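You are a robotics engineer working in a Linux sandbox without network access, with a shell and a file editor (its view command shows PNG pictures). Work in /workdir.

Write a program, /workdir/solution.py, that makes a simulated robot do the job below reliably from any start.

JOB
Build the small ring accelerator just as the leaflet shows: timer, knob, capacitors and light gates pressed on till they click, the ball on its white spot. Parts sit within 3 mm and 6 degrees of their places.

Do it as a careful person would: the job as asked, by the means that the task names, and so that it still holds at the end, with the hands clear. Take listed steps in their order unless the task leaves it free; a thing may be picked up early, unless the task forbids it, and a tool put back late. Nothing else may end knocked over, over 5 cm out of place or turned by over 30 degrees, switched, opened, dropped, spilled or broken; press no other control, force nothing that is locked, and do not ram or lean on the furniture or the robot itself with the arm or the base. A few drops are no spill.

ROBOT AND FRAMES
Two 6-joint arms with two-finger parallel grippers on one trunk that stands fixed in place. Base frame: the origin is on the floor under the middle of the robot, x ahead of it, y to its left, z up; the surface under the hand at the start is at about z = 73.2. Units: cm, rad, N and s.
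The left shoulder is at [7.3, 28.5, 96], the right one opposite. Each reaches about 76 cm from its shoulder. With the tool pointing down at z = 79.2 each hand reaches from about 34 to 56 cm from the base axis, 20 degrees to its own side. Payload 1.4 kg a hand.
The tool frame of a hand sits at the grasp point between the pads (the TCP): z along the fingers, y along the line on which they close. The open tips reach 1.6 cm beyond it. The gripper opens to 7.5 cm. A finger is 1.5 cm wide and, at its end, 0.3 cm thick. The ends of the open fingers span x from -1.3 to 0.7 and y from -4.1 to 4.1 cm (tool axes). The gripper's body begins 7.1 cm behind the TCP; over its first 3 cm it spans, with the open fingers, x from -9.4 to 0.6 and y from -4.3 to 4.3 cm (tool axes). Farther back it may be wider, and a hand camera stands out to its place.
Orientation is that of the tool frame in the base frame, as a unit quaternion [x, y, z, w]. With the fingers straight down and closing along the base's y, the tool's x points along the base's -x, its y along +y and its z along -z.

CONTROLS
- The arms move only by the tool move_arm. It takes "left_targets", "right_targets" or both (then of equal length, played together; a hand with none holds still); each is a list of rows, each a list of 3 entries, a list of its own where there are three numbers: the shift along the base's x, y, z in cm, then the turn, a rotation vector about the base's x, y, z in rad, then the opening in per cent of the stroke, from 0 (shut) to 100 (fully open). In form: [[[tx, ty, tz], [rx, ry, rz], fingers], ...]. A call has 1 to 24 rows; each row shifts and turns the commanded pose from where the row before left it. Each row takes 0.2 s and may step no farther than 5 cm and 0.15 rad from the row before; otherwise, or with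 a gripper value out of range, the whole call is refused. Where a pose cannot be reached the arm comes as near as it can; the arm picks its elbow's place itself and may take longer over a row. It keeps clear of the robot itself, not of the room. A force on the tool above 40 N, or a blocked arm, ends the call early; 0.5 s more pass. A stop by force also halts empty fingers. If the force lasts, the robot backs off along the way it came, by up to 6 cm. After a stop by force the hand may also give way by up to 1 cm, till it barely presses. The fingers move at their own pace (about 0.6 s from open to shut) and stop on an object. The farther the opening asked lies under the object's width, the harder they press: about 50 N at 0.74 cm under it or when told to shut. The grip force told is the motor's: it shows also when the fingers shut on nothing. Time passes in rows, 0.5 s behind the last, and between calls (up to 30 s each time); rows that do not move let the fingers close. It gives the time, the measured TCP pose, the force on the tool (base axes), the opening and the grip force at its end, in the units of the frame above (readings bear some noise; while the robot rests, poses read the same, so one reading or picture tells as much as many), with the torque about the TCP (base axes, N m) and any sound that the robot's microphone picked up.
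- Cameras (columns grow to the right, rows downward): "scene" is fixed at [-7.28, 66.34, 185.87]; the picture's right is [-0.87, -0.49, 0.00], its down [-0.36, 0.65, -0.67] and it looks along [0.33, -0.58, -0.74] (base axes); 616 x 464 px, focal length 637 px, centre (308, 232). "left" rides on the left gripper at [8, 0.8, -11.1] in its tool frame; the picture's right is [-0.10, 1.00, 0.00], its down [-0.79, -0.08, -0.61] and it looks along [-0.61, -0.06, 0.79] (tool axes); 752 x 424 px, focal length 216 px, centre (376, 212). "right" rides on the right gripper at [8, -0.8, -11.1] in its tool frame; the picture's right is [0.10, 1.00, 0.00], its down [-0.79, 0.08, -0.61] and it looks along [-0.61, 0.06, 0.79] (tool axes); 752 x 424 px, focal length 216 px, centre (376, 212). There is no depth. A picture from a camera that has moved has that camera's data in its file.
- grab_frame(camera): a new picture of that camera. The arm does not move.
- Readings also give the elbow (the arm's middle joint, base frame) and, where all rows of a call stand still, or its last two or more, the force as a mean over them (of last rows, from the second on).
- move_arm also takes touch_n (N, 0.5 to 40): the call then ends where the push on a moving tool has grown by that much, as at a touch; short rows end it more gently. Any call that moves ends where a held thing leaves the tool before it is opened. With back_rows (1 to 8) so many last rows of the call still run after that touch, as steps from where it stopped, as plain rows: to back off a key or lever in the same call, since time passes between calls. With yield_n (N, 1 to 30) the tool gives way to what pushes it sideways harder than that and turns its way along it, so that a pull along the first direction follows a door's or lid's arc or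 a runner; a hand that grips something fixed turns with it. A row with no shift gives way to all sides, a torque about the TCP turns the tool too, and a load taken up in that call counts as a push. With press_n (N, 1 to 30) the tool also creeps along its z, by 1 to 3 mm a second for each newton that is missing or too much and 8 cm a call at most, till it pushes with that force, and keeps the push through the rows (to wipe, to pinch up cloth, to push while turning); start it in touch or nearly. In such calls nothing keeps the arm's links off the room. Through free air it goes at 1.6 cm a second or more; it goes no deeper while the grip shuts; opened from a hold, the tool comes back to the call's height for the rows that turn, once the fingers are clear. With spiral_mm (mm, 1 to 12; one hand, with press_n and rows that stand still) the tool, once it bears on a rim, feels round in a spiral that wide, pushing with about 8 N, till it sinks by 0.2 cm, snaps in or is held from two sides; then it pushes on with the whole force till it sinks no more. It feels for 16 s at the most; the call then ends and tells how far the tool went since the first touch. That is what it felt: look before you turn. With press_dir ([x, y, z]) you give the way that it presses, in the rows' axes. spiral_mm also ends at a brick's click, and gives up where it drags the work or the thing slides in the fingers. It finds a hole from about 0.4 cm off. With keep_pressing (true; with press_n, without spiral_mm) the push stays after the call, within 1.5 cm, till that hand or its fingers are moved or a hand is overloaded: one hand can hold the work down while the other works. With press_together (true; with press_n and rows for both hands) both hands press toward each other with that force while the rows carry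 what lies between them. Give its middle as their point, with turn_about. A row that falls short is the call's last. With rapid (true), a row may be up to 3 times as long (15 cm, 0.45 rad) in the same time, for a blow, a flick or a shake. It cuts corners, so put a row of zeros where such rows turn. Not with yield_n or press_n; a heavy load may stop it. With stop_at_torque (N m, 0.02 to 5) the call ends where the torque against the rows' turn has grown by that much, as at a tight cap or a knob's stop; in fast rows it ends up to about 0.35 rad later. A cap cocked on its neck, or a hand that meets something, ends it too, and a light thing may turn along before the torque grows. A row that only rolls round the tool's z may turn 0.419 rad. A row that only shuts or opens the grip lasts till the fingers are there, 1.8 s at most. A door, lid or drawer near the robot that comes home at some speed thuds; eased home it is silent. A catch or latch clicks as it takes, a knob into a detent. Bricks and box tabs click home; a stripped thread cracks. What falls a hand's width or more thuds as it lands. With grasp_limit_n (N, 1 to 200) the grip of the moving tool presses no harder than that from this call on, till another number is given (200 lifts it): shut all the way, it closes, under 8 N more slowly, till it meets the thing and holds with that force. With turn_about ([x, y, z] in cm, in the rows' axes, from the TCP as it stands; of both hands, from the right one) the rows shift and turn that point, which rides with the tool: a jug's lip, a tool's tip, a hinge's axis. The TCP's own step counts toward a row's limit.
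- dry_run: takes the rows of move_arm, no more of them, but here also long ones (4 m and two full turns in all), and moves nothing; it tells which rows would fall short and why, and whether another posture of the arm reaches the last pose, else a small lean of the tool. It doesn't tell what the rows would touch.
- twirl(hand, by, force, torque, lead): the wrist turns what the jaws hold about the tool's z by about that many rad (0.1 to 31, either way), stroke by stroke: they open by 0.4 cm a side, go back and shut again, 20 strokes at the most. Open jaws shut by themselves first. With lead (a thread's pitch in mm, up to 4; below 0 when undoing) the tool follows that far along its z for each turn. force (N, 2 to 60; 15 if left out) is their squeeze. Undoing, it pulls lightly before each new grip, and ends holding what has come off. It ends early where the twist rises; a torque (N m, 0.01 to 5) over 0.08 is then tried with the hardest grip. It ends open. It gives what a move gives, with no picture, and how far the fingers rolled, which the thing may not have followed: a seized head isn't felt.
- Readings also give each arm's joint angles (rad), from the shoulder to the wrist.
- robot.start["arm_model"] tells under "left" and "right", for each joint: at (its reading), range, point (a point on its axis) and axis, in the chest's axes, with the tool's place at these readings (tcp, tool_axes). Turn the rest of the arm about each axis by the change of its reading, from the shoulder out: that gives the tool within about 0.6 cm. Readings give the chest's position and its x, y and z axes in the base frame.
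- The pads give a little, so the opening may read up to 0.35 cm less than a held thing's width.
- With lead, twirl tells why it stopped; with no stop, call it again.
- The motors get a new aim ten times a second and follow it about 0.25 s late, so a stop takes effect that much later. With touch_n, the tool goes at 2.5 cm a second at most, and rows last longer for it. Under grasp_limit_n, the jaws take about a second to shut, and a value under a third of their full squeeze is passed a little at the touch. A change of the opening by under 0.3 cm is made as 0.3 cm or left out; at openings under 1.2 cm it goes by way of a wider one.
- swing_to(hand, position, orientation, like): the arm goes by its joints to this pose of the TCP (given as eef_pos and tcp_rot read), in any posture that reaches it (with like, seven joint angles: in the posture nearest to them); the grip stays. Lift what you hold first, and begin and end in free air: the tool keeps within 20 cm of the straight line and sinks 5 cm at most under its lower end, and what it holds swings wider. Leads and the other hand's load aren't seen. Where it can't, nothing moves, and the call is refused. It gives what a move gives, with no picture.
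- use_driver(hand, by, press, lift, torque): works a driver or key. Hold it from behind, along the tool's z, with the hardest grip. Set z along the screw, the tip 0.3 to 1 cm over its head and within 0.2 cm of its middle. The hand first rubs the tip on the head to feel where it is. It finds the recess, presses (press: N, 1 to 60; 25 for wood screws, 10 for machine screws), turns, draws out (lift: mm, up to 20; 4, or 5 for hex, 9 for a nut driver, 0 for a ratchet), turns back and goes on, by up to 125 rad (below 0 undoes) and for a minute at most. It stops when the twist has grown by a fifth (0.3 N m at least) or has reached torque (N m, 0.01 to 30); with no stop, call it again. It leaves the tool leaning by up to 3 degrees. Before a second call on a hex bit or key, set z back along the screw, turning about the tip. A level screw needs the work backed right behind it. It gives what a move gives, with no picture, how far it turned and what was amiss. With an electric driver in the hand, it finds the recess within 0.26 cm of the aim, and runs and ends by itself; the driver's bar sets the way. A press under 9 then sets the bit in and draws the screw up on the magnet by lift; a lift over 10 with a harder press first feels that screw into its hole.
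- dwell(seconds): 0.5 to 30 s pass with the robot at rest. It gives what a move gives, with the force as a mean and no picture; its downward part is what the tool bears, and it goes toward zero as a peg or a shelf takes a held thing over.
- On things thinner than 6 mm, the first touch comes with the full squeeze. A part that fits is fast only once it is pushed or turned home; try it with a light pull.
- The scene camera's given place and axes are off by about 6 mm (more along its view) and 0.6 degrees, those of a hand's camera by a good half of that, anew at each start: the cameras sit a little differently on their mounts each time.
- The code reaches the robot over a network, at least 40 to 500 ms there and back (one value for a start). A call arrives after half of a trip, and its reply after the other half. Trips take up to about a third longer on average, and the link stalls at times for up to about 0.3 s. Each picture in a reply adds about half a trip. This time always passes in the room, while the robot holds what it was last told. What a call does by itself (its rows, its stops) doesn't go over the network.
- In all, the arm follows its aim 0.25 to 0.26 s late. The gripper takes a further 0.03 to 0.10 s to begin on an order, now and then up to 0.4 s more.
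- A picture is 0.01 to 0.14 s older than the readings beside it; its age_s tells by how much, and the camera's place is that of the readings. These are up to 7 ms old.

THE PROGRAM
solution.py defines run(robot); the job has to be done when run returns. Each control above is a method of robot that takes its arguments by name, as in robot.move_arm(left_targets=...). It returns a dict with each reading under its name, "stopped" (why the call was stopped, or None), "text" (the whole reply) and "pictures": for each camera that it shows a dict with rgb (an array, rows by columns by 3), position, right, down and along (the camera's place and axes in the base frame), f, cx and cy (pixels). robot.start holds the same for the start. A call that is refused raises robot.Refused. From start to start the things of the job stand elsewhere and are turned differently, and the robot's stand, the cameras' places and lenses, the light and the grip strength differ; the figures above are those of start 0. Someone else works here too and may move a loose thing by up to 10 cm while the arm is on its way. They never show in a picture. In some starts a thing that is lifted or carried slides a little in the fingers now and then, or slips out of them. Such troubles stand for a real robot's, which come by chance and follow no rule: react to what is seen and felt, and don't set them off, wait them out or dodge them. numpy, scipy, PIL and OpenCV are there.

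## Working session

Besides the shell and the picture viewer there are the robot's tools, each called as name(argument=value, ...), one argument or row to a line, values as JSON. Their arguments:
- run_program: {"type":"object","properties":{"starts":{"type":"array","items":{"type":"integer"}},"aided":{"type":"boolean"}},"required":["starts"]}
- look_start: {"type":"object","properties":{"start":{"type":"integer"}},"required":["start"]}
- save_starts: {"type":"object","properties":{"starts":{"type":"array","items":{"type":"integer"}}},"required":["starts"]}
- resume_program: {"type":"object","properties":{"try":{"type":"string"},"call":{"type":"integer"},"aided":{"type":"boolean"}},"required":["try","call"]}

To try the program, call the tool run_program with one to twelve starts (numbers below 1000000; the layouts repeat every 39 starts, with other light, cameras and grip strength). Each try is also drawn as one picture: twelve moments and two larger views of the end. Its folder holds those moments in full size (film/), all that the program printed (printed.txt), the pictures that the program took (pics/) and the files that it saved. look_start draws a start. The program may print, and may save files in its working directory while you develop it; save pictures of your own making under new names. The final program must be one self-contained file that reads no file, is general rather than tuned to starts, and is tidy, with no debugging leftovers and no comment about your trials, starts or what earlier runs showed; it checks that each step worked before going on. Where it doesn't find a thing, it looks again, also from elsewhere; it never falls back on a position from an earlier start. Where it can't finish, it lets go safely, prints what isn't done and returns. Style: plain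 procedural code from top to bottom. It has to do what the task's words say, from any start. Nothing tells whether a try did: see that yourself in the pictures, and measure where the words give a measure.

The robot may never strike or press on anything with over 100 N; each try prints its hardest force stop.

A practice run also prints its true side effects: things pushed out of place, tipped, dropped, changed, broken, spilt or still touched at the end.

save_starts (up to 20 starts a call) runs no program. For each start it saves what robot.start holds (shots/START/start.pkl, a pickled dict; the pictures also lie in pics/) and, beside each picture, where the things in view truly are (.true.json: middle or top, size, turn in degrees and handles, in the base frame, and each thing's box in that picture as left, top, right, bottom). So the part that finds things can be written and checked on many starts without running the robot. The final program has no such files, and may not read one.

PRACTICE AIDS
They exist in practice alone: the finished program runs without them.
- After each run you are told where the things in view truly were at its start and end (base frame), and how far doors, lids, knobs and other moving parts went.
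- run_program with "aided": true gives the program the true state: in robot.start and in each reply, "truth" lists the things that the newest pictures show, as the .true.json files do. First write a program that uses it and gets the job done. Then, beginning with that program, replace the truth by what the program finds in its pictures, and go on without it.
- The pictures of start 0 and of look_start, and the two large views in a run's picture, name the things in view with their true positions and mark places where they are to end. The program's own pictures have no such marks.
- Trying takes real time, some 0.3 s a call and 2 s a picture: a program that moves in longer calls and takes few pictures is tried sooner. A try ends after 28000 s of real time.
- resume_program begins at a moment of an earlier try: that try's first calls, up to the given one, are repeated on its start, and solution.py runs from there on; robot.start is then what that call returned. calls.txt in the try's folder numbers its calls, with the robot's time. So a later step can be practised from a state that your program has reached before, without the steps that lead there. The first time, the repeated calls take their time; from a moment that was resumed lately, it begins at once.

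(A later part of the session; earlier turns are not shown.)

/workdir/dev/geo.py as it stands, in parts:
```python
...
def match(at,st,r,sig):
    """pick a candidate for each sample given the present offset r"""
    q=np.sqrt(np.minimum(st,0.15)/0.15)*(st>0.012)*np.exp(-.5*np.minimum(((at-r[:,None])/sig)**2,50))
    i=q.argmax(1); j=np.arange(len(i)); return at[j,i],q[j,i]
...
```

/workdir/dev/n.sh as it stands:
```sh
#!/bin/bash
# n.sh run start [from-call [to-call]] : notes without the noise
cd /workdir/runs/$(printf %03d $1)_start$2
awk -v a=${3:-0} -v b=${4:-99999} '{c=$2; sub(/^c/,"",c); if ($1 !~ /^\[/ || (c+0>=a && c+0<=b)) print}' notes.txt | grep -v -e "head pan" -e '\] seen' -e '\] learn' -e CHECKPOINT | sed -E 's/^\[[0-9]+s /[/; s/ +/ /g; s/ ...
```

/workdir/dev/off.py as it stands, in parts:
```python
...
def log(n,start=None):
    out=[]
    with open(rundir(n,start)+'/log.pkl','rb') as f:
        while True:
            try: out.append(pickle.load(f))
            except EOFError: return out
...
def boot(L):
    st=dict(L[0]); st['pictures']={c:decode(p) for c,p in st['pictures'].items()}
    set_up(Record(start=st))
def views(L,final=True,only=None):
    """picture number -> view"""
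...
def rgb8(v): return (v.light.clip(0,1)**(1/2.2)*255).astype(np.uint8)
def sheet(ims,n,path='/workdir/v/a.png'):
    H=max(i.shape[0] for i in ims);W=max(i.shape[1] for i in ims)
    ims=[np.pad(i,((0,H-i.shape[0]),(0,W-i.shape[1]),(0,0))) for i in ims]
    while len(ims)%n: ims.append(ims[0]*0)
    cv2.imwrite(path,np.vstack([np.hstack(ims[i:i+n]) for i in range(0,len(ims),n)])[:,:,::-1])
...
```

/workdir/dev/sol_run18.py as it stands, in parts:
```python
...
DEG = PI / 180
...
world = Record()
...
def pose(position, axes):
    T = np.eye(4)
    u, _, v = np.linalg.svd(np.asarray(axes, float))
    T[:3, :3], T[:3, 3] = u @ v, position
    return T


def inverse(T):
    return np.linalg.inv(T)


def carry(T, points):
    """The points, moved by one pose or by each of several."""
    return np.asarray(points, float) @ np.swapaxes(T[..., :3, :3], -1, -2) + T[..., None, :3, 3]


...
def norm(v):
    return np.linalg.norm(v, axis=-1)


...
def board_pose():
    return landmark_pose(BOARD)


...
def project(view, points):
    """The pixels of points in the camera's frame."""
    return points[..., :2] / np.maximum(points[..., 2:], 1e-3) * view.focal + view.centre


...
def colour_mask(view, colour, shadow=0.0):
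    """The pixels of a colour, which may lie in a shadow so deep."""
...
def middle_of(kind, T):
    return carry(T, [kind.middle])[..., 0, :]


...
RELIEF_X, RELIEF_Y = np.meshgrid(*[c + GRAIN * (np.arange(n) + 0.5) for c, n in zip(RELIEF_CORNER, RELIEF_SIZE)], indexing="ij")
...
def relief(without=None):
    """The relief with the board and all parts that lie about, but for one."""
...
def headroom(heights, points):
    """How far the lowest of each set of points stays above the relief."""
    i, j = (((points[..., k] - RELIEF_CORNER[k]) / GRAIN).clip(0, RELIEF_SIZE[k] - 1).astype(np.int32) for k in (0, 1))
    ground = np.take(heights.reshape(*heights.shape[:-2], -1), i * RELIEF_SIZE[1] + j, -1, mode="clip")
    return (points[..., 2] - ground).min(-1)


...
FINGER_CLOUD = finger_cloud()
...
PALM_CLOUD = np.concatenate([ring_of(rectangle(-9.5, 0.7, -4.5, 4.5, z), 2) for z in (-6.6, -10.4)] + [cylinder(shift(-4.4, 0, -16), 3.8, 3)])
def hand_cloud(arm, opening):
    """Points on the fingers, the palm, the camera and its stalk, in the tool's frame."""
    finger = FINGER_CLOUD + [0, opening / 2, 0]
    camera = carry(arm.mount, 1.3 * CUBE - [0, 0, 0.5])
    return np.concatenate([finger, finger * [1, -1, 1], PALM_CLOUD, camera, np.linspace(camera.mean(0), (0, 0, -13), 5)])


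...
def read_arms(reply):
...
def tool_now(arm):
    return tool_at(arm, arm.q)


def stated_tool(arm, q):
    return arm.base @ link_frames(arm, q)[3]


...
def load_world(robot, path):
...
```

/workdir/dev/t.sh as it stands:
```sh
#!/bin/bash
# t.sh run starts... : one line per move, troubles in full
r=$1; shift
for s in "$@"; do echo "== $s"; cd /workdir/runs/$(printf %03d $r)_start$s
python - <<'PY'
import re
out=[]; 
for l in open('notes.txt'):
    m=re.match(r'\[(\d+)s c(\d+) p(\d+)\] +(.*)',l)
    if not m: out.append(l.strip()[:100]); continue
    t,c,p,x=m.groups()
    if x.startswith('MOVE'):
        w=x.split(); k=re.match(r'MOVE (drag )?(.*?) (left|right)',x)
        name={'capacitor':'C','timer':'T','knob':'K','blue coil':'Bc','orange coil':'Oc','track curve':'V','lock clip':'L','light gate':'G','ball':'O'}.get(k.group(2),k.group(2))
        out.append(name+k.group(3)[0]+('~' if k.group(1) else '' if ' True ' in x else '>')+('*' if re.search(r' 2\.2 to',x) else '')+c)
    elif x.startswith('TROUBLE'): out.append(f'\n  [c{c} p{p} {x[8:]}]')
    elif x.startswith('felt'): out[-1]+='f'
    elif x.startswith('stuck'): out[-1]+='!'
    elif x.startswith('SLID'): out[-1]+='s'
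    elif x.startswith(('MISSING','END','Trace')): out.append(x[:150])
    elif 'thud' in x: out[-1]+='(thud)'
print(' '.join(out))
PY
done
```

```bash
cd /workdir; cat dev/off.py; cat src/3_fit.py | head -150
```

```text
# offline access to logged tries
import sys, pickle, glob, os, numpy as np, cv2
sys.path.insert(0,'/workdir')
import solution as S
from solution import *
S.SHOW.on=False
def rundir(n,start=None): return sorted(glob.glob(f'/workdir/runs/{n:03d}_start{"*" if start is None else start}'))[0]
def log(n,start=None):
    out=[]
    with open(rundir(n,start)+'/log.pkl','rb') as f:
        while True:
            try: out.append(pickle.load(f))
            except EOFError: return out
def decode(p): return {**p,'rgb':cv2.imdecode(p['rgb'],1)}
def boot(L):
    st=dict(L[0]); st['pictures']={c:decode(p) for c,p in st['pictures'].items()}
    set_up(Record(start=st))
def views(L,final=True,only=None):
    """picture number -> view"""
    out={}; n=0; last=[e for e in L if 'state' in e][-1]['state']
    for i,e in enumerate(L[1:],1):
        if e['call']!='grab_frame':
            read_arms(e); continue
        n+=1; c=e['args']['camera']
        if c=='scene' or (only and n not in only): continue
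        world.state=(last if final else e['state']).copy()
        v=make_view(world.arms[c=='right'],decode(e['pictures'][c])); v.truth=e.get('truth'); v.n=n; v.call=i; v.state=world.state; out[n]=v
    return out
def rgb8(v): return (v.light.clip(0,1)**(1/2.2)*255).astype(np.uint8)
def sheet(ims,n,path='/workdir/v/a.png'):
    H=max(i.shape[0] for i in ims);W=max(i.shape[1] for i in ims)
    ims=[np.pad(i,((0,H-i.shape[0]),(0,W-i.shape[1]),(0,0))) for i in ims]
    while len(ims)%n: ims.append(ims[0]*0)
    cv2.imwrite(path,np.vstack([np.hstack(ims[i:i+n]) for i in range(0,len(ims),n)])[:,:,::-1])
def scat(x,y,lim,title='',c=None,n=300):
    im=np.full((n,n,3),255,np.uint8); P=lambda a,b:(int((a-lim[0])/(lim[1]-lim[0])*n),int(n-(b-lim[2])/(lim[3]-lim[2])*n))
    cv2.line(im,P(lim[0],0),P(lim[1],0),(170,)*3); cv2.line(im,P(0,lim[2]),P(0,lim[3]),(170,)*3); cv2.line(im,P(-999,-999),P(999,999),(210,)*3); cv2.rectangle(im,(0,0),(n-1,n-1),(0,0,0))
    for i,(a,b) in enumerate(zip(x,y)): cv2.circle(im,P(a,b),2,[(0,0,220),(220,0,0),(0,160,0),(0,0,0)][0 if c is None else int(c[i])],-1)
    cv2.putText(im,title,(4,14),0,.45,(0,0,0)); return im


# ---------------------------------------------------------------- fitting shapes to pictures
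# A search is a list of (reach, tolerance) in pixels, from coarse to fine.

NARROW = ((4, 1.5), (3, 1), (3, 0.7))
MEDIUM = ((8, 4), (5, 2)) + NARROW[1:]
WIDE = ((20, 8), (12, 5)) + MEDIUM


def project(view, points):
    """The pixels of points in the camera's frame."""
    return points[..., :2] / np.maximum(points[..., 2:], 1e-3) * view.focal + view.centre


def inside(view, pixels, border=0):
    return ((pixels >= border) & (pixels <= view.size - 1 - border)).all(-1)


def hidden(shape, eye, points, margin):
    """Which of the points the shape, grown by the margin, hides from the eye."""
    rays = points - eye
    lengths, directions = norm(rays), unit(rays)
    result = np.zeros(len(points), bool)
    for solid, planes in zip(shape.solids, shape.planes):
        middle = solid.mean(0) - eye
        radius = norm(solid - eye - middle).max() + 2 * max(margin, 0)
        along = directions @ middle
        k = np.flatnonzero((middle @ middle - along ** 2 < radius ** 2) & (along - radius < lengths) & ~result)
        if len(k):
            rate = rays[k] @ planes[:, :3].T
            cut = (margin - planes[:, 3] - planes[:, :3] @ eye) / np.where(abs(rate) < 1e-9, 1e-9, rate)
            entering = rate <= -1e-9
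            result[k] = np.where(entering, cut, 0).max(1).clip(0) < np.where(entering, 1, cut).min(1).clip(None, 1)
    return result


def outline(shape, eye):
    """The samples and their tangents, with those of round faces moved to the outline."""
    sight = eye - shape.points
    tangents = shape.tangents.copy()
    ball = shape.traits[:, 1] == 2
    tangents[ball] = unit(np.cross(tangents[ball], sight[ball]))
    sight -= tangents * (sight * tangents).sum(1, keepdims=True)
    radius = shape.traits[:, :1]
    sine = (abs(radius) / np.maximum(norm(sight), 1e-6)[:, None]).clip(0, 1)
    sight = unit(sight)
    return shape.points + abs(radius) * sine * sight + radius * np.sqrt(1 - sine ** 2) * np.cross(tangents, sight), tangents


def visible_edges(view, shape, T, screens=()):
    """The samples in sight when the shape has pose T in the camera's frame; screens may hide them."""
    eye = inverse(T)[:3, 3]
    points, tangents = outline(shape, eye)
    seen = carry(T, points)
    k = np.flatnonzero((seen[:, 2] > 2) & inside(view, project(view, seen), 5))
    for screen, at in screens:
        back = inverse(at)
        k = k[~hidden(screen, back[:3, 3], carry(back, seen[k]), 0.12)]
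    k = k[~hidden(shape, eye, points[k], -0.025)]
    pixels = project(view, seen[k])
    along = 100 * (project(view, seen[k] + 0.01 * tangents[k] @ T[:3, :3].T) - pixels)
    weights = np.minimum(norm(along) * shape.traits[k, 2] / 3, 1)
    return Record(pose=T, points=points[k], pixels=pixels, normals=unit(along[:, ::-1] * [-1, 1]),
                  weights=weights, drawn=shape.traits[k, 1] == 1)


def pixels_at(image, at):
    return cv2.remap(image, at.astype(np.float32), None, cv2.INTER_LINEAR, borderMode=cv2.BORDER_REPLICATE)


def peaks(response, steps, scale):
    """The offsets and the strengths of the four highest peaks in each row."""
    a, b, c = response[:, :-2], response[:, 1:-1], response[:, 2:]
    offsets = steps[1:-1] + 0.5 * (steps[1] - steps[0]) * (a - c) / np.minimum(a - 2 * b + c, -1e-6)
    strengths = np.where((b > a) & (b >= c), b, 0) / scale
    best = np.argsort(-strengths, axis=1)[:, :4]
    return np.take_along_axis(offsets, best, 1), np.take_along_axis(strengths, best, 1)


def edge_candidates(image, edges, reach):
    """The edges of an image that lie across each sample."""
    steps = np.arange(-reach - 2, reach + 2.01, 0.5)
    profile = 0
    for aside in (-1, 0, 1):
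        centres = edges.pixels + aside * edges.normals[:, ::-1] * [1, -1]
        at = (centres[:, None] + steps[:, None] * edges.normals[:, None]).astype(np.float32)
        profile = profile + cv2.remap(image, at, None, cv2.INTER_CUBIC, borderMode=cv2.BORDER_REPLICATE) / 3
    slope = norm(profile[:, 5:-3] + profile[:, 6:-2] - profile[:, 3:-5] - profile[:, 2:-6]) / 3
    light = profile.sum(2)
    before, here, after = light[:, :-8], light[:, 4:-4], light[:, 8:]
    dip = 0.3 * ((np.minimum(before, after) - here).clip(0) + (before + after - 2 * here).clip(0))
    level = (light[:, 3:-7] + light[:, 7:-3]) / 6
    return peaks(np.where(edges.drawn[:, None], dip, slope), steps[4:-4], 2.2 * level + 0.03)


def fit_edges(view, shape, T, doubt, screens=(), search=MEDIUM, start=None, finder=None, blur=0.0):
    """Fits a shape whose pose in the camera's frame is T with covariance doubt.

    Blur may swell or shrink it by so many pixels, which must not be taken for a change of distance.
    Gives the fitted pose, the share of the edges that were found, and what they tell of the pose.
    """
    prior, swell = np.linalg.inv(doubt), 0.0
    fit = Record(pose=T if start is None else start, score=0.0, information=np.zeros((6, 6)), support=0.0)
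    for reach, tolerance in search:
        edges = visible_edges(view, shape, fit.pose, screens)
        if len(edges.points) < 8:
            return Record(pose=T, score=0.0, information=np.zeros((6, 6)), support=0.0)
        offsets, strengths = (finder or partial(edge_candidates, view.light))(edges, reach)
        merit = np.sqrt(np.minimum(strengths / 0.15, 1).clip(0)) * (strengths > 0.012)
        rows = np.arange(len(offsets))
        outward = ((edges.pixels - edges.pixels.mean(0)) * edges.normals).sum(1) / norm(edges.pixels.std(0))
        for _ in range(5):
            seen = carry(fit.pose, edges.points)
            misses = offsets - ((project(view, seen) - edges.pixels) * edges.normals).sum(1)[:, None]
            match = merit * np.exp(-0.5 * np.minimum(((misses - swell * outward[:, None]) / tolerance) ** 2, 50))
            best = match.argmax(1)
            weights = edges.weights * match[rows, best]
            depth = seen[:, 2:]
            pull = np.c_[edges.normals, -(edges.normals * seen[:, :2]).sum(1, keepdims=True) / depth]
            pull = (pull * view.focal / depth) @ fit.pose[:3, :3]
            jacobian = np.c_[pull, np.cross(edges.points, pull)]
            trust = weights / max(tolerance, 1) ** 2
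            swelling = blur ** 2 * trust * outward / (blur ** 2 * trust @ outward ** 2 + 1)
            weighted = (jacobian.T - np.outer(jacobian.T @ swelling, outward)) * trust
            fit.information = weighted @ jacobian
            step = np.linalg.solve(fit.information + prior, weighted @ misses[rows, best] - prior @ gap(T, fit.pose))
            swell = swelling @ (misses[rows, best] - jacobian @ step)
            fit.pose = fit.pose @ nudge(step)
        fit.support = weights.sum()
        fit.score = fit.support / edges.weights.sum()
    return fit


def convex_mask(view, solids, T, mask, value=1, corner=(0, 0)):
    """Paints solids, with pose T in the camera's frame, into a mask that begins at a corner of the picture."""
    for solid in solids:
        seen = carry(T, solid)
        if seen[:, 2].max() > 1:
            seen[:, 2] = seen[:, 2].clip(1)
            hull = cv2.convexHull(np.round((project(view, seen) - corner) * 16).astype(np.int32))
            cv2.fillConvexPoly(mask, hull, value, cv2.LINE_8, 4)
    return mask


def grown(mask, radius):
    return cv2.dilate(mask, cv2.getStructuringElement(cv2.MORPH_ELLIPSE, (2 * radius + 1,) * 2))


def camera_of(picture):
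```

```bash
cd /workdir; ls runs/018_start91 runs/018_start91/film; cat runs/018_start91/calls.txt | sed -n 50,58p | cut -c1-200; cd dev; cat > x1.py <<'E'
from off import *
L=log(18,91); boot(L)
V=views(L,False,{24,35,38})
sheet([rgb8(V[n])[::-1,::-1] for n in (24,38)],1)
for c in (55,141,152,163,177):
    e=L[c]; world.state=e['state']; read_arms(e); arm=world.arms[1]
    T=tool_now(arm); print(c, e['call'], T[:3,3], T[:3,2], T[:3,0], arm.q, arm.opening, arm.force, e['right_torque'])
    h=carry(T,hand_cloud(arm,arm.opening)); k=h[:,0].argmin(); print('  back',h[k], 'palm', carry(T,PALM_CLOUD)[np.argsort(carry(T,PALM_CLOUD)[:,0])[:3]])
    Ts=stated_tool(arm,arm.q); h=carry(Ts,hand_cloud(arm,arm.opening)); print('  stated',Ts[:3,3],h[h[:,0].argmin()])
print([ (t['name'],t.get('middle'),t.get('top')) for t in V[24].truth][:16])
print(board_pose())
E
python x1.py
```

```text
runs/018_start91:
calls.txt
cp
film
film.png
log.pkl
notes.txt
pics
printed.txt
show
solution.py

runs/018_start91/film:
00_0s.png
01_43s.png
02_88s.png
03_138s.png
04_228s.png
05_314s.png
06_485s.png
07_667s.png
08_826s.png
09_965s.png
10_1186s.png
11_1372s.png
50 88.0 s grab_frame
51 101.4 s move_arm
52 101.8 s grab_frame
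53 104.3 s move_arm
54 105.4 s move_arm
55 106.4 s move_arm
56 107.6 s move_arm
57 109.0 s dwell
58 110.3 s dwell
55 move_arm [ 19.28 -31.79  76.45] [-0.53 -0.25 -0.81] [-0.75 -0.31  0.59] [ 0.15  0.7   2.24  0.8   1.77 -0.18] 4.99 [ 1.1 -0.2  9.2] [0.55, -0.54, -0.13]
  back [ 16.9  -29.8   75.48] palm [[ 20.47 -26.23  82.1 ]
 [ 21.19 -27.88  82.14]
 [ 21.75 -25.7   81.11]]
  stated [ 19.58 -32.01  76.3 ] [ 17.2  -30.08  75.22]
141 move_arm [ 19.6  -31.67  76.38] [-0.51 -0.28 -0.82] [-0.76 -0.3   0.58] [ 0.18  0.7   2.24  0.79  1.79 -0.16] 4.99 [ 1.8 -0.6 11.3] [0.68, -0.59, -0.17]
  back [ 17.22 -29.74  75.31] palm [[ 20.59 -25.96  81.92]
 [ 21.33 -27.6   82.02]
 [ 21.88 -25.44  80.94]]
  stated [ 19.95 -31.88  76.27] [ 17.5  -30.68  91.21]
152 move_arm [ 19.67 -31.52  76.51] [-0.52 -0.29 -0.81] [-0.74 -0.31  0.59] [ 0.19  0.71  2.22  0.81  1.79 -0.16] 5.01 [ 0.4 -0.2  7.4] [0.46, -0.4, -0.1]
  back [ 17.24 -29.62  75.46] palm [[ 20.66 -25.76  82.  ]
 [ 21.42 -27.39  82.09]
 [ 21.92 -25.23  80.99]]
  stated [ 20.   -31.72  76.39] [ 17.57 -29.88  75.24]
163 move_arm [ 19.66 -31.65  76.64] [-0.53 -0.29 -0.8 ] [-0.75 -0.28  0.6 ] [ 0.18  0.71  2.21  0.82  1.8  -0.14] 5.01 [0.7 2.2 8.8] [0.47, -0.46, -0.06]
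  back [ 17.28 -29.69  75.57] palm [[ 20.84 -25.82  82.02]
 [ 21.55 -27.47  82.14]
 [ 22.11 -25.34  81.  ]]
  stated [ 19.99 -31.86  76.53] [ 17.6  -29.97  75.35]
177 move_arm [ 18.96 -31.92  76.74] [-0.54 -0.27 -0.8 ] [-0.74 -0.29  0.6 ] [ 0.16  0.7   2.24  0.81  1.79 -0.16] 4.99 [ 1.3 -0.5 11.5] [0.7, -0.74, -0.27]
  back [ 16.56 -29.97  75.74] palm [[ 20.21 -26.2   82.21]
 [ 20.92 -27.84  82.3 ]
 [ 21.47 -25.7   81.19]]
  stated [ 19.27 -32.15  76.64] [ 16.88 -30.26  75.54]
[('ring board', None, None), ('track curve', None, None), ('track curve', None, None), ('track curve', None, None), ('track curve', None, None), ('orange coil stage', None, None), ('blue coil stage', None, None), ('lock clip', None, None), ('lock clip', None, None), ('lock clip', None, None), ('lock clip', None, None), ('lock clip', None, None), ('lock clip', None, None), ('running ball', None, None), ('light gate', None, None), ('light gate', None, None)]
[[  0.     1.     0.    35.58]
 [ -1.     0.     0.   -19.41]
 [  0.     0.     1.    74.2 ]
 [  0.     0.     0.     1.  ]]
```

View /workdir/v/a.png

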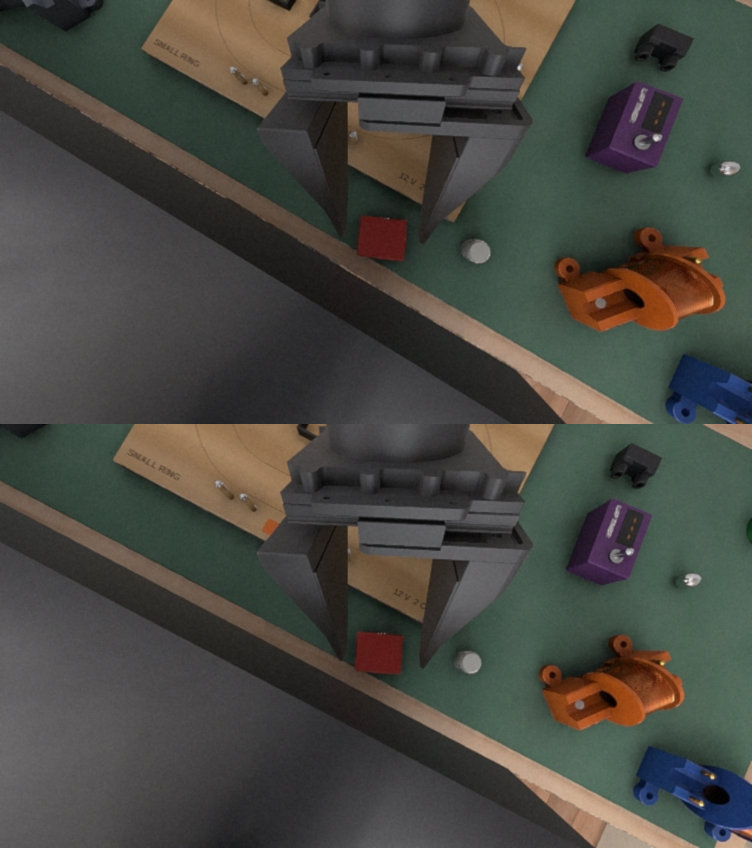

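```bash
cd /workdir/dev; cat > x2.py <<'E'
from off import *
import re
for run in (16,17,18):
  for d in sorted(glob.glob(f'/workdir/runs/{run:03d}_start*')):
    s=int(d.split('start')[-1]); lines=open(d+'/notes.txt').read().split('\n')
    hits=[i for i,l in enumerate(lines) if 'met something' in l or 'lies under' in l]
    if not hits: continue
    L=log(run,s)
    for i in hits:
        c=int(re.match(r'\[\d+s c(\d+)',lines[i]).group(1))
        mv=[l for l in lines[:i] if 'MOVE' in l][-1]; name=re.search(r'MOVE (.*?) (left|right)',mv)
        g=[k for k in range(c) if L[k]['call']=='grab_frame'][-1]
        try: S.load_world(None,L[g]['world'])
        except Exception as ex: print('x',ex); continue
        arm=world.arms[name.group(2)=='right']
        k=max(range(g+1,c+1),key=lambda k:L[k][arm.name+'_ft_force'][2] if L[k]['call']=='move_arm' else -99)
        e=L[k]; world.state=e['state']; read_arms(e)
        T=tool_now(arm); F=arm.force; tq=np.array(e[arm.name+'_torque'])
        r=np.array([-tq[1],tq[0]])/F[2]*100
        H=relief()
        # relief points in tool frame near the hand
        hull=ConvexHull(np.r_[hand_cloud(arm,arm.opening)[:len(FINGER_CLOUD)],]).equations
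        m=(np.hypot(RELIEF_X-T[0,3],RELIEF_Y-T[1,3])<14)
        P=carry(inverse(T),np.c_[RELIEF_X[m],RELIEF_Y[m],H[m]]); Q=P.copy(); Q[:,1]=abs(Q[:,1])
        dd=(Q@hull[:,:3].T+hull[:,3]).max(1); j=dd.argmin()
        room=headroom(H,carry(T,hand_cloud(arm,arm.opening)))
        print(run,s,c,name.group(1),'under' if 'under' in lines[i] else '','op %.1f'%arm.opening,'F',F.round(0),'r',r.round(0),'room %.2f'%room,'hull %.2f'%dd[j],P[j].round(1),'at',(carry(T,P[j:j+1])[0]-T[:3,3])[:2].round(0),'lean %.0f'%(np.arccos(-T[2,2])/DEG),'xz %.2f'%T[2,0])
E
python x2.py
```

```text
16 10 64 capacitor under op 3.9 F [-1.  2.  5.] r [7. 8.] room 1.43 hull 0.31 [-8.8 -3.1 -5.2] at [8. 7.] lean 47 xz 0.73
16 12 130 capacitor  op 5.0 F [-1.  1.  0.] r [3. 3.] room 3.36 hull 0.98 [1.5 1.9 2.5] at [-0.  2.] lean 18 xz -0.30
16 12 513 track curve  op 4.2 F [ 1. -1. 11.] r [-2. -0.] room 2.49 hull 0.23 [-1.  -1.9  1.5] at [-2. -1.] lean 1 xz -0.00
16 40 274 orange coil  op 5.6 F [ 4. -4.  3.] r [-4.  1.] room 2.37 hull 0.53 [-1.6  2.3  1.4] at [ 3. -0.] lean 4 xz 0.06
18 86 70 capacitor under op 3.9 F [-0.  1.  5.] r [-2. -7.] room 0.97 hull -0.53 [-6.2 -2.6 -4. ] at [-3. -7.] lean 48 xz 0.74
18 86 287 blue coil  op 4.2 F [-1.  1. 14.] r [5. 9.] room 0.65 hull 0.43 [-1.   1.6 -0.3] at [-1.  2.] lean 40 xz 0.65
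18 86 636 lock clip  op 2.4 F [-0.  1.  0.] r [-0. 20.] room 4.19 hull 0.67 [ 1.3 -1.   2.2] at [ 1. -1.] lean 51 xz -0.77
18 86 869 light gate  op 4.4 F [-3.  0.  2.] r [-0. -0.] room 3.08 hull 1.69 [-1.4 -0.9  3.2] at [-1.  1.] lean 18 xz 0.32
18 89 759 light gate under op 3.7 F [ 0. -2.  6.] r [-1.  0.] room 1.64 hull 1.52 [-6.4 -3.5 -1.5] at [ 0. -7.] lean 34 xz 0.57
18 89 770 light gate under op 3.7 F [0. 0. 5.] r [ 0. -1.] room 1.54 hull 1.44 [-1.3  3.1  2.9] at [-1.  3.] lean 34 xz 0.56
18 90 229 knob  op 2.9 F [ 2. -1.  0.] r [-13.  -3.] room 3.38 hull 1.33 [1.8 2.8 2.5] at [ 4. -1.] lean 10 xz 0.18
18 91 56 capacitor  op 5.0 F [ 1. -0.  9.] r [6. 6.] room 1.50 hull -0.60 [-6.2  3.2 -4.2] at [6. 6.] lean 36 xz 0.59
18 91 142 capacitor  op 5.0 F [ 2. -1. 11.] r [5. 6.] room 1.34 hull -0.62 [-6.2  3.2 -4.2] at [5. 6.] lean 35 xz 0.58
18 91 153 capacitor  op 5.0 F [ 0. -0.  7.] r [5. 6.] room 1.48 hull -0.66 [-6.2  3.2 -4.2] at [5. 6.] lean 36 xz 0.59
18 91 164 capacitor  op 5.0 F [1. 2. 9.] r [5. 5.] room 1.49 hull -0.63 [-6.   3.1 -4.1] at [5. 6.] lean 37 xz 0.60
18 91 178 capacitor  op 5.0 F [ 1. -0. 12.] r [6. 6.] room 1.62 hull -0.53 [-6.4  3.3 -4.2] at [6. 6.] lean 37 xz 0.60
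18 94 984 lock clip  op 2.4 F [ 1. -0.  0.] r [-8.  2.] room 1.18 hull 0.86 [1.5 0.5 2.4] at [0. 1.] lean 55 xz -0.82
18 95 448 lock clip  op 2.2 F [ 1. -0.  7.] r [10. -4.] room 0.40 hull 0.30 [-10.1  -2.8  -6.5] at [11. -3.] lean 51 xz 0.77
18 95 691 lock clip  op 2.2 F [ 1. -1.  4.] r [11.  0.] room 0.50 hull 0.36 [-10.3   3.   -6.6] at [12.  2.] lean 51 xz 0.78
18 96 94 capacitor  op 4.9 F [1. 1. 3.] r [8. 1.] room 0.91 hull -0.09 [-7.7 -3.5 -4.8] at [10.  1.] lean 40 xz 0.64
18 97 613 lock clip  op 2.5 F [ 1.  0. 12.] r [10.  7.] room 1.55 hull 0.33 [-0.4  0.9 -0.1] at [-0.  1.] lean 30 xz 0.51
```

```bash
cd /workdir; dev/n.sh 18 86 278 287 | grep -v -e recheck -e rise; dev/n.sh 18 86 628 636 | grep -v -e recheck -e rise;  dev/n.sh 18 86 862 869 | grep -v -e recheck -e rise; dev/n.sh 18 90 222 229 | grep -v -e recheck -e rise; dev/n.sh 18 94 976 984 | grep -v -e recheck -e rise; dev/n.sh 18 97 603 613 | grep -v -e recheck -e rise
```

```text
[c279 p53] MOVE blue coil right [18.7 -37.5 75.1] 3.2 1.0 to [34.8 -37.8 73.2 ] False 6.4 [-0.2 -0.6 -0.7]
[c281 p54] lower [-0.4 -2.2 -51.7 -0.1 0.8 0.2] lag [0. 0. 0.] [0.4 1.1 -0.8]
[c282 p54] lower [1.9 -0.4 -20.0 0.1 0.3 0.1] lag [1.9 -0.4 0.6] [-0.1 1.6 0.6]
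[c283 p54] lower [0.3 0.4 -7.3 0.1 -0.4 -0.2 ] lag [2.3 0.0 1.4 ] [-0.8 0.4 1.2]
[c284 p54] lower [-0.8 0.2 -3.5 0.0 -0.0 0.0] lag [1.4 0.3 -2.1] [-1.1 -0.4 4.9]
[c285 p54] lower [-0.8 0.0 -3.0 0.0 -0.0 -0.0] lag [0.4 0.4 -5.2] [-0.9 0. 8.5]
[c287 p54] TROUBLE the fingers have met something
[c630 p103] refit 0.7 0.7 [0.0 -0.1 -0.0 0.2 -0.2 -0.1] free -0.0 [0.0 -0.5 1.9 0.6 -0.5 -0.2]
[c630 p103] seat 0.7 0.7 [0.0 -0.1 -0.0 0.2 -0.2 -0.1]
[c630 p103] MOVE lock clip left [64.8 27.2 74.2 ] 1.4 1.0 to [24.1 15.1 73.2] False 5.2 [0.7 -0.2 -0.6]
[c632 p104] settle [-5.0 3.4 0. 0.2 0.3 2.3]
[c633 p104] settle [3.0 -0.9 8.4 -0.2 -0.7 0.4]
[c634 p104] lower [0.7 -0.2 -56.0 -0.1 -0.1 0.1] lag [0. 0. 0.] [-0.3 0.6 -0.2]
[c636 p104] TROUBLE the fingers have met something
[c862 p141] TROUBLE the grasp does not suit the part as it lies
[c864 p141] MOVE light gate right [52.0 -47.4 73.8] 3.4 1.0 to [35.9 -39.7 73.8] False 9.3 [0.1 0.1 -0.9]
[c866 p142] settle [-1.3 -6.5 0. 4.6 -5.9 -1.5 ]
[c867 p142] lower [2.7 1.4 -43.5 -0.3 -0.4 0.4] lag [0. 0. 0.] [-2.5 1.3 -0.1]
[c869 p142] TROUBLE the fingers have met something
[c223 p51] MOVE knob right [54.8 -54.9 74.1] 1.9 1.0 to [39.1 -30.5 76.7] True 1.9 [0.1 0.1 -0.9]
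[c226 p52] settle [-2.8 4.4 0. 0.0 -0.0 -0.4]
[c227 p52] lower [1.5 -0.7 -48.2 -0.6 -0.6 -0.0] lag [0. 0. 0.] [2.9 -1.2 -0.6]
[c229 p52] TROUBLE the fingers have met something
[c978 p139] refit 0.5 0.7 [0.1 -0.1 0.1 -0.2 0.0 -0.2] free -0.0 [0.5 0.0 1.0 -1.5 -0.4 -1.8 ]
[c978 p139] seat 0.5 0.7 [0.1 -0.1 0.1 -0.2 0.0 -0.2]
[c978 p139] MOVE lock clip left [66.6 55.2 74.1] 1.4 1.0 to [33.3 -14.3 73.2] False 8.0 [0.5 0.5 -0.6]
[c980 p140] settle [0.6 -4.7 -0. 2.3 -0.6 -2.3]
[c981 p140] settle [4.4 0.4 13.1 0.5 -1.4 -0.3]
[c982 p140] lower [-1.8 0.5 -61.6 -0.1 0.5 -0. ] lag [0. 0. 0.] [4.4 0.6 -0.2]
[c984 p140] TROUBLE the fingers have met something
[c604 p110] refit 0.7 0.8 [0.4 -0.1 -0.1 0.1 0.1 0.2] free -0.1 [0.9 -0.5 0.7 -0.5 -0.1 2.2]
[c604 p110] seat 0.7 0.8 [0.4 -0.1 -0.1 0.1 0.1 0.2]
[c604 p110] MOVE lock clip left [19.1 14.1 74.3] 1.4 1.0 to [23.9 -3.3 73.2] False 4.9 [-0.4 -0.2 -0.8]
[c607 p111] lower [-3.4 -1.3 -50.8 -0.0 0.5 0.2] lag [0. 0. 0.] [-0.5 1. 1.4]
[c608 p111] lower [2.5 -1.2 -19.3 -0.4 -0.0 0.2] lag [2.6 -1.2 1.0] [0.4 0.2 1.2]
[c609 p111] lower [1.5 -0.6 -7.3 0.1 -0.4 -0.0] lag [4.2 -1.9 1.4] [-1.3 -0.6 -0.2]
[c610 p111] lower [-1.1 0.8 -3.9 -0.2 -0.3 -0.4] lag [2.9 -1.0 -2.4] [-0.2 0. 2.5]
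[c611 p111] lower [-1.7 0.8 -3.3 -0.1 -0.2 -0.5 ] lag [1. -0.2 -5.7] [-0.1 0.6 10.1]
[c613 p111] TROUBLE the fingers have met something
```

```bash
cd /workdir/dev; cat > x3.py <<'E'
from off import *
import re
for run,s,c,a in ((18,86,286,1),(18,97,612,0),(18,95,447,0),(18,95,690,0),(16,10,63,1),(18,96,93,1),(18,86,69,1),(18,91,55,1)):
    L=log(run,s)
    g=[k for k in range(c) if L[k]['call']=='grab_frame'][-1]
    S.load_world(None,L[g]['world']); arm=world.arms[a]
    k=max(range(g+1,c+1),key=lambda k:L[k][arm.name+'_ft_force'][2] if L[k]['call']=='move_arm' else -99)
    e=L[k]; world.state=e['state']; read_arms(e)
    T=tool_now(arm); F=arm.force; tq=np.array(e[arm.name+'_torque'])-np.array(L[g+1][arm.name+'_torque']); F=F-np.array(L[g+1][arm.name+'_ft_force'])
    r=np.array([-tq[1],tq[0]])/F[2]*100
    H=relief()
    m=(np.hypot(RELIEF_X-T[0,3]-r[0],RELIEF_Y-T[1,3]-r[1])<3)
    P=carry(inverse(T),np.c_[RELIEF_X[m],RELIEF_Y[m],H[m]])
    C=hand_cloud(arm,arm.opening); dd=norm(P[:,None]-C).min(1); j=dd.argmin()
    print(run,s,c,'op %.1f'%arm.opening,F.round(1),r.round(1),'nearest',dd[j].round(2),P[j].round(1),'z',H[m][j].round(1),'max z',H[m].max().round(1), 'yz %.2f'%T[2,1])
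    t=[t for t in e.get('truth') or L[g]['truth']]
    print('   ',[(p.kind.name,middle_of(p.kind,p.pose).round(1)) for p in world.parts if p.pose is not None and norm(p.pose[:2,3]-T[:2,3]-r)<7])
E
python x3.py
```

```text
18 86 286 op 4.2 [-1.3 -0.3 13.6] [5.1 9.5] nearest 0.66 [-9.8 -2.  -5.6] z 74.2 max z 74.2 yz -0.00
    []
18 97 612 op 2.5 [ 0.8 -0.2 10.5] [11.   8.5] nearest 0.69 [-9.7  1.1 -5.6] z 76.5 max z 76.5 yz 0.01
    [('lock clip', array([28. , 19.8, 74.4]))]
18 95 447 op 2.2 [1.5 0.3 6.6] [ 9.8 -3.6] nearest 0.41 [-9.7 -2.7 -6. ] z 73.2 max z 73.2 yz 0.00
    []
18 95 690 op 2.2 [ 1.8 -2.1  3.9] [11.8  0. ] nearest 0.51 [-9.8  2.7 -5.9] z 73.2 max z 73.2 yz -0.01
    []
16 10 63 op 3.9 [0.1 1.2 4.7] [7.7 8.1] nearest 1.16 [-8.8 -3.6 -5.2] z 75.4 max z 75.4 yz -0.01
    [('capacitor', array([ 45.1, -52.1,  74.3]))]
18 96 93 op 4.9 [0.6 1.6 3.2] [8.4 0.3] nearest 1.44 [-7.9 -3.6 -4.9] z 74.5 max z 74.6 yz -0.02
    [('ball', array([ 40.7, -66.3,  73.9]))]
18 86 69 op 3.9 [-0.1 -0.6  4.2] [-2.6 -7.1] nearest 0.97 [-4.6 -2.  -2.4] z 75.3 max z 75.3 yz -0.01
    [('capacitor', array([ 39.9, -44.1,  74.2]))]
18 91 55 op 5.0 [1.7 0.6 9.1] [6.2 5.8] nearest 1.29 [-6.2  3.6 -4.2] z 76.1 max z 76.1 yz -0.02
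    []
```

```bash
cd /workdir; dev/n.sh 18 92 960 1015 | grep -v -e rise -e lower -e settle | head -50; grep -n 'ball' runs/018_start92/notes.txt | head -8; cd dev; python - <<'E'
from off import *
L=log(18,92)
for k in (0,970,1010):
    print([ (t) for t in L[k].get('truth',[]) if 'ball' in t['name']])
E
```

```text
[c963 p158] held at [0.0 -0.4 0.2 0.0 -0.0 0.0] False
[c963 p158] press [0.0 -0.4 0.2 0.0 -0.0 0.0] lag [-0.9 -1.5 -11.6] [-0.6 -0.2 7.9]
[c964 p158] press [0.2 0.3 0.9 -0.2 -0.0 0.1] lag [-0.7 -0.8 -17.9 ] [-1.3 -1.3 9.8]
[c965 p158] press [0.4 -0.0 1.4 -0.7 0.0 -0.0] lag [-0.5 -1.1 -24.4] [-2.1 -0.8 13.4]
[c966 p158] TEXT ['heard: snap']
[c966 p158] pressed True [0.8 -0.1 3.4 -0.6 -0.0 -0.1] [-1.8 -1.8 16.6]
[c971 p158] MOVE ball right [47.6 -80.7 73.7 ] 1.4 1.0 to [30.2 -30.4 77.4] True 5.5 [0. -0.7 -0.6]
[c973 p159] recheck ball True 0.4 0.6 [-1.0 -1.7 -0.5 0. -0. 0.0]
[c973 p159] TROUBLE the part is not where it was
[c979 p161] found ball [47.6 -80.5 73.6] 0.8
[c979 p161] MOVE ball right [47.6 -80.5 73.6] 1.4 1.0 to [30.2 -30.4 77.4] True 7.0 [-0. -0.7 -0.6]
[c981 p162] recheck ball True 0.4 0.5 [0.5 -3.5 0.2 0.0 0. 0. ]
[c981 p162] TROUBLE the part is not where it was
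[c987 p164] found ball [47.3 -80.3 73.6] 0.7
[c987 p164] MOVE ball right [47.3 -80.3 73.6] 1.4 1.0 to [30.2 -30.4 77.4] True 7.9 [-0. -0.7 -0.6]
[c989 p165] recheck ball True 0.4 0.5 [3.3 -5.6 0.0 0.0 0.0 -0.0]
[c989 p165] TROUBLE the part is not where it was
[c995 p167] found ball [47.8 -80.6 73.6] 0.8
[c995 p167] MOVE ball right [47.8 -80.6 73.6] 1.4 1.0 to [30.2 -30.4 77.4] True 8.6 [-0. -0.7 -0.6]
[c997 p168] recheck ball True 0.4 0.5 [-1.4 -2.5 -0.4 0. -0. 0.1]
[c997 p168] TROUBLE the part is not where it was
[c1003 p170] found ball [47.6 -80.4 73.6] 0.8
[c1003 p170] MOVE ball right [47.6 -80.4 73.6] 1.4 1.0 to [30.2 -30.4 77.4] True 9.9 [-0. -0.7 -0.6]
[c1005 p171] recheck ball True 0.4 0.5 [1.0 -2.5 -0.0 -0. -0.0 0. ]
[c1005 p171] TROUBLE the part is not where it was
[c1011 p173] found ball [47.6 -80.6 73.6] 0.8
[c1011 p173] MOVE ball right [47.6 -80.6 73.6] 1.4 1.0 to [30.2 -30.4 77.4] True 11.0 [-0. -0.7 -0.6]
[c1013 p174] recheck ball True 0.4 0.5 [-0.6 0.6 -0.2 -0. -0. -0. ]
[c1013 p174] TROUBLE the part is not where it was
86:[152s c51 p23] seen ball [ 47.6  -80.76  73.7 ] 1.08 0.7
87:[152s c51 p23] found ball [ 47.6  -80.76  73.7 ] 0.7
1035:[2786s c899 p149]   recheck ball False 0.5 0.59 [-1.39 -2.4  -0.3  -0.    0.   -0.  ]
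1109:[3031s c971 p158] MOVE ball right [ 47.6  -80.76  73.7 ] 1.4 1.0 to [ 30.28 -30.48  77.42] True 5.5 [ 0.   -0.77 -0.64]
1111:[3039s c973 p159]   recheck ball True 0.48 0.6 [-1.03 -1.79 -0.53  0.   -0.    0.02]
1114:[3051s c979 p161] seen ball [ 47.62 -80.51  73.67] 1.15 0.85
1115:[3051s c979 p161] found ball [ 47.62 -80.51  73.67] 0.85
1116:[3051s c979 p161] MOVE ball right [ 47.62 -80.51  73.67] 1.4 1.0 to [ 30.28 -30.47  77.42] True 7.06 [-0.   -0.77 -0.64]
[]
[]
[{'name': 'running ball', 'centre': [47.6, -80.1, 73.7], 'size': [1.4, 1.4, 1.4], 'yaw': -104.0, 'tilt': 10, 'foot_top_z': [72.9, 74.5]}]
```

```bash
cd /workdir/dev; cat > x1.py <<'E'
from off import *
L=log(18,92); boot(L)
V=views(L,False,{159,161,162,165})
ims=[]
for n in (159,161,162,165):
    v=V[n]; p=project(v,carry(inverse(v.pose),[(47.6,-80.1,73.7)]))[0].astype(int)
    im=rgb8(v); m=colour_mask(v,'pale')
    for a in (im,(m[...,None]*np.full(3,255)).astype(np.uint8)):
        ims.append(cv2.resize(a[max(p[1]-35,0):p[1]+35,p[0]-35:p[0]+35],None,fx=3.5,fy=3.5,interpolation=cv2.INTER_CUBIC)[::-1,::-1])
sheet(ims[::2]+ims[1::2],4)
E
python x1.py
```

```text
(no output)
```

View /workdir/v/a.png

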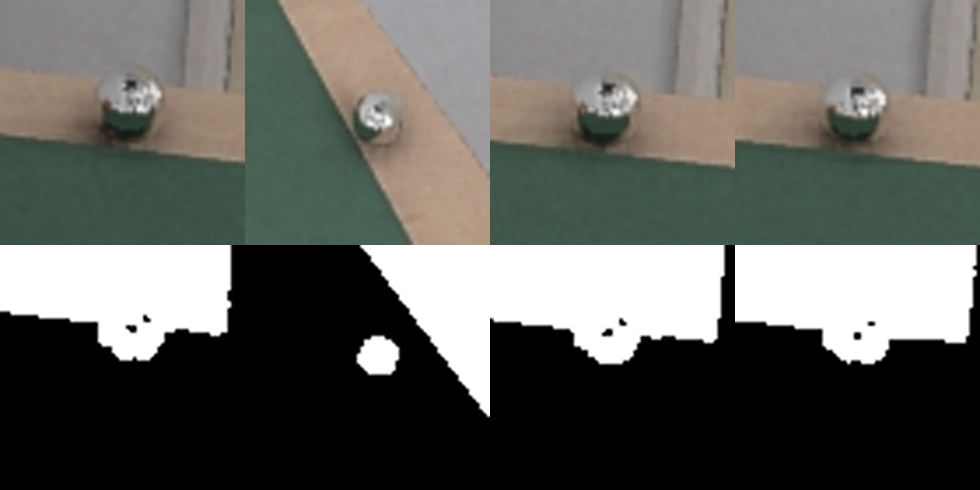

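```bash
cd /workdir; dev/t.sh 18 94 | cut -c1-400; dev/n.sh 18 94 978 1030 | grep -v -e rise -e recheck | head -50
```

```text
== 94
Cr>49 
  [c51 p24 the part is not where it was] Cr>55 Cr>82s Cl105f Cr>140 
  [c142 p37 the part is not where it was] Cr>148 
  [c150 p40 the part is not where it was] Cr>156 
  [c163 p44 the part is not between the fingers] Cr>168 Cr>191 Cl214 Tr248 Kr288sf!f!!! 
  [c435 p67 the part does not go onto its place]s Kl451 
  [c455 p69 the part is not where it was] Kl461sf!f!f Bcr583 Ocr>617 Ocr637 Vl673 Vl709f Vl740 Vl>772 Vr796 Ll826 Ll852 Ll884 Ll915 Ll947 Ll>978 
  [c984 p140 the fingers have met something] Ll>986 
  [c991 p142 the way down is stopped: stopped in row 1 (left hand): the force on the tool changed by as much as was asked; the commanded pose now lies on the row's line, as far along as the tool got] Ll>996 
  [c999 p142 the arm has not arrived: None] Ll>1001 
  [c1003 p143 the grasp does not suit the part as it lies] Ll>1005 
  [c1015 p145 the fingers have not shut on the part] Ll*1020 
  [c1023 p146 the grasp does not suit the part as it lies] Gr>1025 Gr>1048 Gl1068 Gr>1110 Gr>1131s Gr1152f Or1186 MISSING ['lock clip'] END cpu 116.56 MB 319
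[c978 p139] refit 0.5 0.7 [0.1 -0.1 0.1 -0.2 0.0 -0.2] free -0.0 [0.5 0.0 1.0 -1.5 -0.4 -1.8 ]
[c978 p139] seat 0.5 0.7 [0.1 -0.1 0.1 -0.2 0.0 -0.2]
[c978 p139] MOVE lock clip left [66.6 55.2 74.1] 1.4 1.0 to [33.3 -14.3 73.2] False 8.0 [0.5 0.5 -0.6]
[c980 p140] settle [0.6 -4.7 -0. 2.3 -0.6 -2.3]
[c981 p140] settle [4.4 0.4 13.1 0.5 -1.4 -0.3]
[c982 p140] lower [-1.8 0.5 -61.6 -0.1 0.5 -0. ] lag [0. 0. 0.] [4.4 0.6 -0.2]
[c984 p140] TROUBLE the fingers have met something
[c986 p140] MOVE lock clip left [66.7 55.0 73.9] 1.4 1.0 to [33.3 -14.3 73.2] False 9.0 [0.5 0.4 -0.7]
[c988 p141] still moving
[c990 p142] lower [-0.4 3.0 -62.3 -0.3 2.4 2.0] lag [0. 0. 0.] [-5.2 -1.9 0.3]
[c991 p142] TROUBLE the way down is stopped: stopped in row 1 (left hand): the force on the tool changed by as much as was asked; the commanded pose now lies on the row's
[c993 p142] TEXT ['stopped in row 1 (left hand): the force on the tool passed its limit at 40 N (the readings are from after the stop); the commanded pose is now the meas
[c996 p142] MOVE lock clip left [66.9 55.3 73.9] 1.4 1.0 to [33.3 -14.3 73.2] False 9.6 [0.5 0.5 -0.6]
[c999 p142] TROUBLE the arm has not arrived: None
[c1001 p142] MOVE lock clip left [66.9 55.3 73.9] 1.4 1.0 to [33.3 -14.3 73.2] False 10.3 [0.5 0.5 -0.6]
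[c1003 p143] TROUBLE the grasp does not suit the part as it lies
[c1005 p143] MOVE lock clip left [66.1 56.6 73.8] 1.2 1.0 to [33.3 -14.3 73.2] False 8.8 [0.7 -0.2 -0.6]
[c1007 p144] settle [1.5 5.9 0. -2.5 -0.9 -1.4]
[c1008 p144] lower [-1.2 -0.7 -53.8 -0.6 0.4 0.3] lag [0. 0. 0.] [-4.3 -2.3 0.5]
[c1009 p144] lower [1.8 -0.4 -16.3 0.5 -0.5 0.0] lag [1.8 -0.5 5.3] [-4.1 -3.2 0.9]
[c1010 p144] lower [-1.8 -1.0 -10.7 -0. 0.4 0.0] lag [0.0 -1.4 1.0] [-1. -0.1 0.5]
[c1013 p145] refit 0.2 0.4 [-1.7 0.8 0.6 -0.0 0.0 -0.1] free -0.1 [8.4 -9.9 0.9 -1.3 -3.2 10.5]
[c1014 p145] shut 0.0 40.6 [11. -3.1 4.8 0.4 1.1 -1.1]
[c1015 p145] TROUBLE the fingers have not shut on the part
[c1020 p145] MOVE lock clip left [66.4 56.8 74. ] 1.2 2.2 to [60.2 6.1 74.7] True 8.9 [0.6 -0.2 -0.7]
[c1023 p146] TROUBLE the grasp does not suit the part as it lies
[c1025 p146] MOVE light gate right [63.5 -15.0 73.8] 3.4 1.0 to [32.4 -12.7 73.8] False 10.0 [0.5 0.0 -0.8]
[c1028 p147] settle [-1.8 -6.8 0. 0.3 0.3 0.3]
[c1029 p147] lower [1.3 -0.9 -46.1 0.2 -0.5 -0.1] lag [0. 0. 0.] [3.5 1.4 0.1]
[c1030 p147] lower [-0.0 -0.7 -22.5 0.1 0.5 -0.0] lag [-0.0 -0.7 -4.1] [2.7 1.1 0.5]
```

```bash
cd /workdir; dev/n.sh 18 94 993 993 | cut -c1-400; grep 'c993 ' runs/018_start94/notes.txt | cut -c1-500; cd dev; cat > x1.py <<'E'
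from off import *
L=log(18,94); boot(L)
for c in list(range(979,1016)):
    e=L[c]
    if e['call']=='grab_frame': print(c,'grab',[ (t['centre'],t['tilt']) for t in e.get('truth',[]) if 'clip' in t['name'] and t['centre'][1]>40]); continue
    world.state=e['state']; read_arms(e); arm=world.arms[0]
    print(c,e['call'][:4],len(e['args'].get('left_targets',[])),tool_now(arm)[:3,3].round(1),arm.q.round(2),arm.force)
V=views(L,False,{140,143,144,145})
sheet([rgb8(V[n])[::-1,::-1][100:,150:600] for n in V],2)
E
python x1.py
```

```text
[c993 p142] TEXT ['stopped in row 1 (left hand): the force on the tool passed its limit at 40 N (the readings are from after the stop); the commanded pose is now the meas
[c993 p142] rise [0.5 -0.3 2.3 -0.0 -0.3 -0.1 ] lag [-16.9 -5.9 -30.1] [4.8 0.9 0.3]
[2956s c993 p142] TEXT ['stopped in row 1 (left hand): the force on the tool passed its limit at 40 N (the readings are from after the stop); the commanded pose is now the measured one']
[2956s c993 p142]    rise [ 0.52 -0.33  2.32 -0.04 -0.31 -0.1 ] lag [-16.94  -5.97 -30.19] [4.8 0.9 0.3]
979 move 21 [66.2 55.  81. ] [-0.34  1.11  1.    0.1   1.9   0.29] [ 0.4  0.1 -0.3]
980 grab [([67.9, 55.2, 74.7], 0)]
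981 move 1 [65.8 54.5 79.7] [-0.33  1.1   1.08  0.02  1.9   0.24] [ 4.4  0.6 -1. ]
982 move 1 [66.4 54.5 81.5] [-0.32  1.07  1.08  0.01  1.9   0.24] [ 4.4  0.6 -0.2]
983 move 1 [66.4 54.6 78.8] [-0.33  1.12  1.12 -0.09  1.9   0.24] [ 0.9 -0.1  0.4]
984 move 2 [66.4 54.7 78.8] [-0.33  1.12  1.12 -0.1   1.9   0.24] [ 0.8 -0.9 -0.6]
985 dwel 0 [66.3 54.6 78.6] [-0.32  1.12  1.13 -0.1   1.9   0.24] [ 1.3  0.4 -0.4]
986 dwel 0 [66.3 54.6 78.6] [-0.32  1.12  1.13 -0.1   1.9   0.24] [ 1.3  0.1 -0.4]
987 move 5 [66.4 54.5 81.3] [-0.34  1.22  0.69  0.42  1.84  0.27] [-2.8 -0.8 -0.7]
988 grab [([67.9, 55.2, 74.7], 0)]
989 dwel 0 [66.5 54.5 81.7] [-0.34  1.22  0.68  0.42  1.84  0.27] [-5.2 -1.9  0.3]
990 grab [([67.9, 55.2, 74.7], 0)]
991 move 1 [66.7 54.9 77.4] [-0.34  1.4   0.47  0.5   1.87  0.29] [-12.3  -4.6   3.2]
992 dwel 0 [65.  54.3 74.5] [-0.34  1.4   0.55  0.5   1.87  0.29] [-29.   -9.4   1.7]
993 move 1 [64.9 54.3 74.3] [-0.34  1.41  0.53  0.51  1.87  0.29] [4.8 0.9 0.3]
994 move 1 [65.3 54.5 77.1] [-0.34  1.36  0.53  0.53  1.87  0.29] [ 6.1  2.2 -0.3]
995 move 1 [64.5 54.  76.4] [-0.34  1.35  0.56  0.55  1.86  0.29] [ 4.5  2.4 -1.5]
996 dwel 0 [64.6 54.1 76.6] [-0.34  1.35  0.55  0.55  1.86  0.29] [ 3.8  1.2 -0.4]
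997 move 1 [64.6 54.1 77.3] [-0.34  1.34  0.56  0.56  1.86  0.29] [ 3.2 -0.3 -0.3]
998 move 1 [65.3 54.3 79.5] [-0.34  1.34  0.49  0.6   1.86  0.29] [-4.5 -1.4  1.5]
999 move 5 [65.4 54.5 78.6] [-0.32  1.15  1.    0.12  1.93  0.25] [ 4.   1.3 -0.6]
1000 dwel 0 [65.6 54.6 78.9] [-0.32  1.14  1.    0.1   1.93  0.25] [ 5.3  1.6 -0.5]
1001 dwel 0 [65.4 54.5 78.6] [-0.32  1.14  1.01  0.1   1.93  0.25] [ 4.7  1.8 -0.7]
1002 move 4 [66.8 54.8 82. ] [-0.32  1.1   1.    0.07  1.93  0.25] [-1.9 -0.5  1.2]
1003 grab [([67.4, 57.0, 74.7], 0)]
1004 dwel 0 [66.8 54.8 82. ] [-0.32  1.1   1.    0.07  1.93  0.25] [-1.2 -0.1 -0.7]
1005 dwel 0 [66.8 54.8 82. ] [-0.32  1.1   1.    0.07  1.93  0.25] [-1.6 -0.4  0.1]
1006 move 9 [65.5 56.7 80.6] [-0.53  1.28  0.64  0.43  1.   -0.63] [-1.4 -0.8  0.2]
1007 grab [([67.4, 57.0, 74.7], 0)]
1008 move 1 [65.7 57.4 81. ] [-0.56  1.38  0.43  0.55  0.93 -0.65] [-4.3 -2.3  0.5]
1009 move 1 [65.4 57.3 77.3] [-0.56  1.44  0.46  0.48  0.93 -0.64] [-4.1 -3.2  0.9]
1010 move 1 [65.8 57.4 76.7] [-0.56  1.45  0.47  0.44  0.93 -0.64] [-1.  -0.1  0.5]
1011 move 1 [65.5 57.3 75.8] [-0.56  1.45  0.49  0.43  0.94 -0.64] [ 1.7  0.8 -0.3]
1012 dwel 0 [65.5 57.2 75.7] [-0.56  1.45  0.48  0.43  0.94 -0.64] [ 1.5  0.1 -1.5]
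1013 grab [([68.6, 57.2, 74.7], 0)]
1014 move 1 [65.1 56.9 74.6] [-0.56  1.46  0.52  0.42  0.94 -0.64] [ 1.4  1.8 -0.5]
1015 move 1 [65.4 57.1 75.5] [-0.56  1.44  0.51  0.42  0.94 -0.64] [-2.8 -1.7 -0.4]
```

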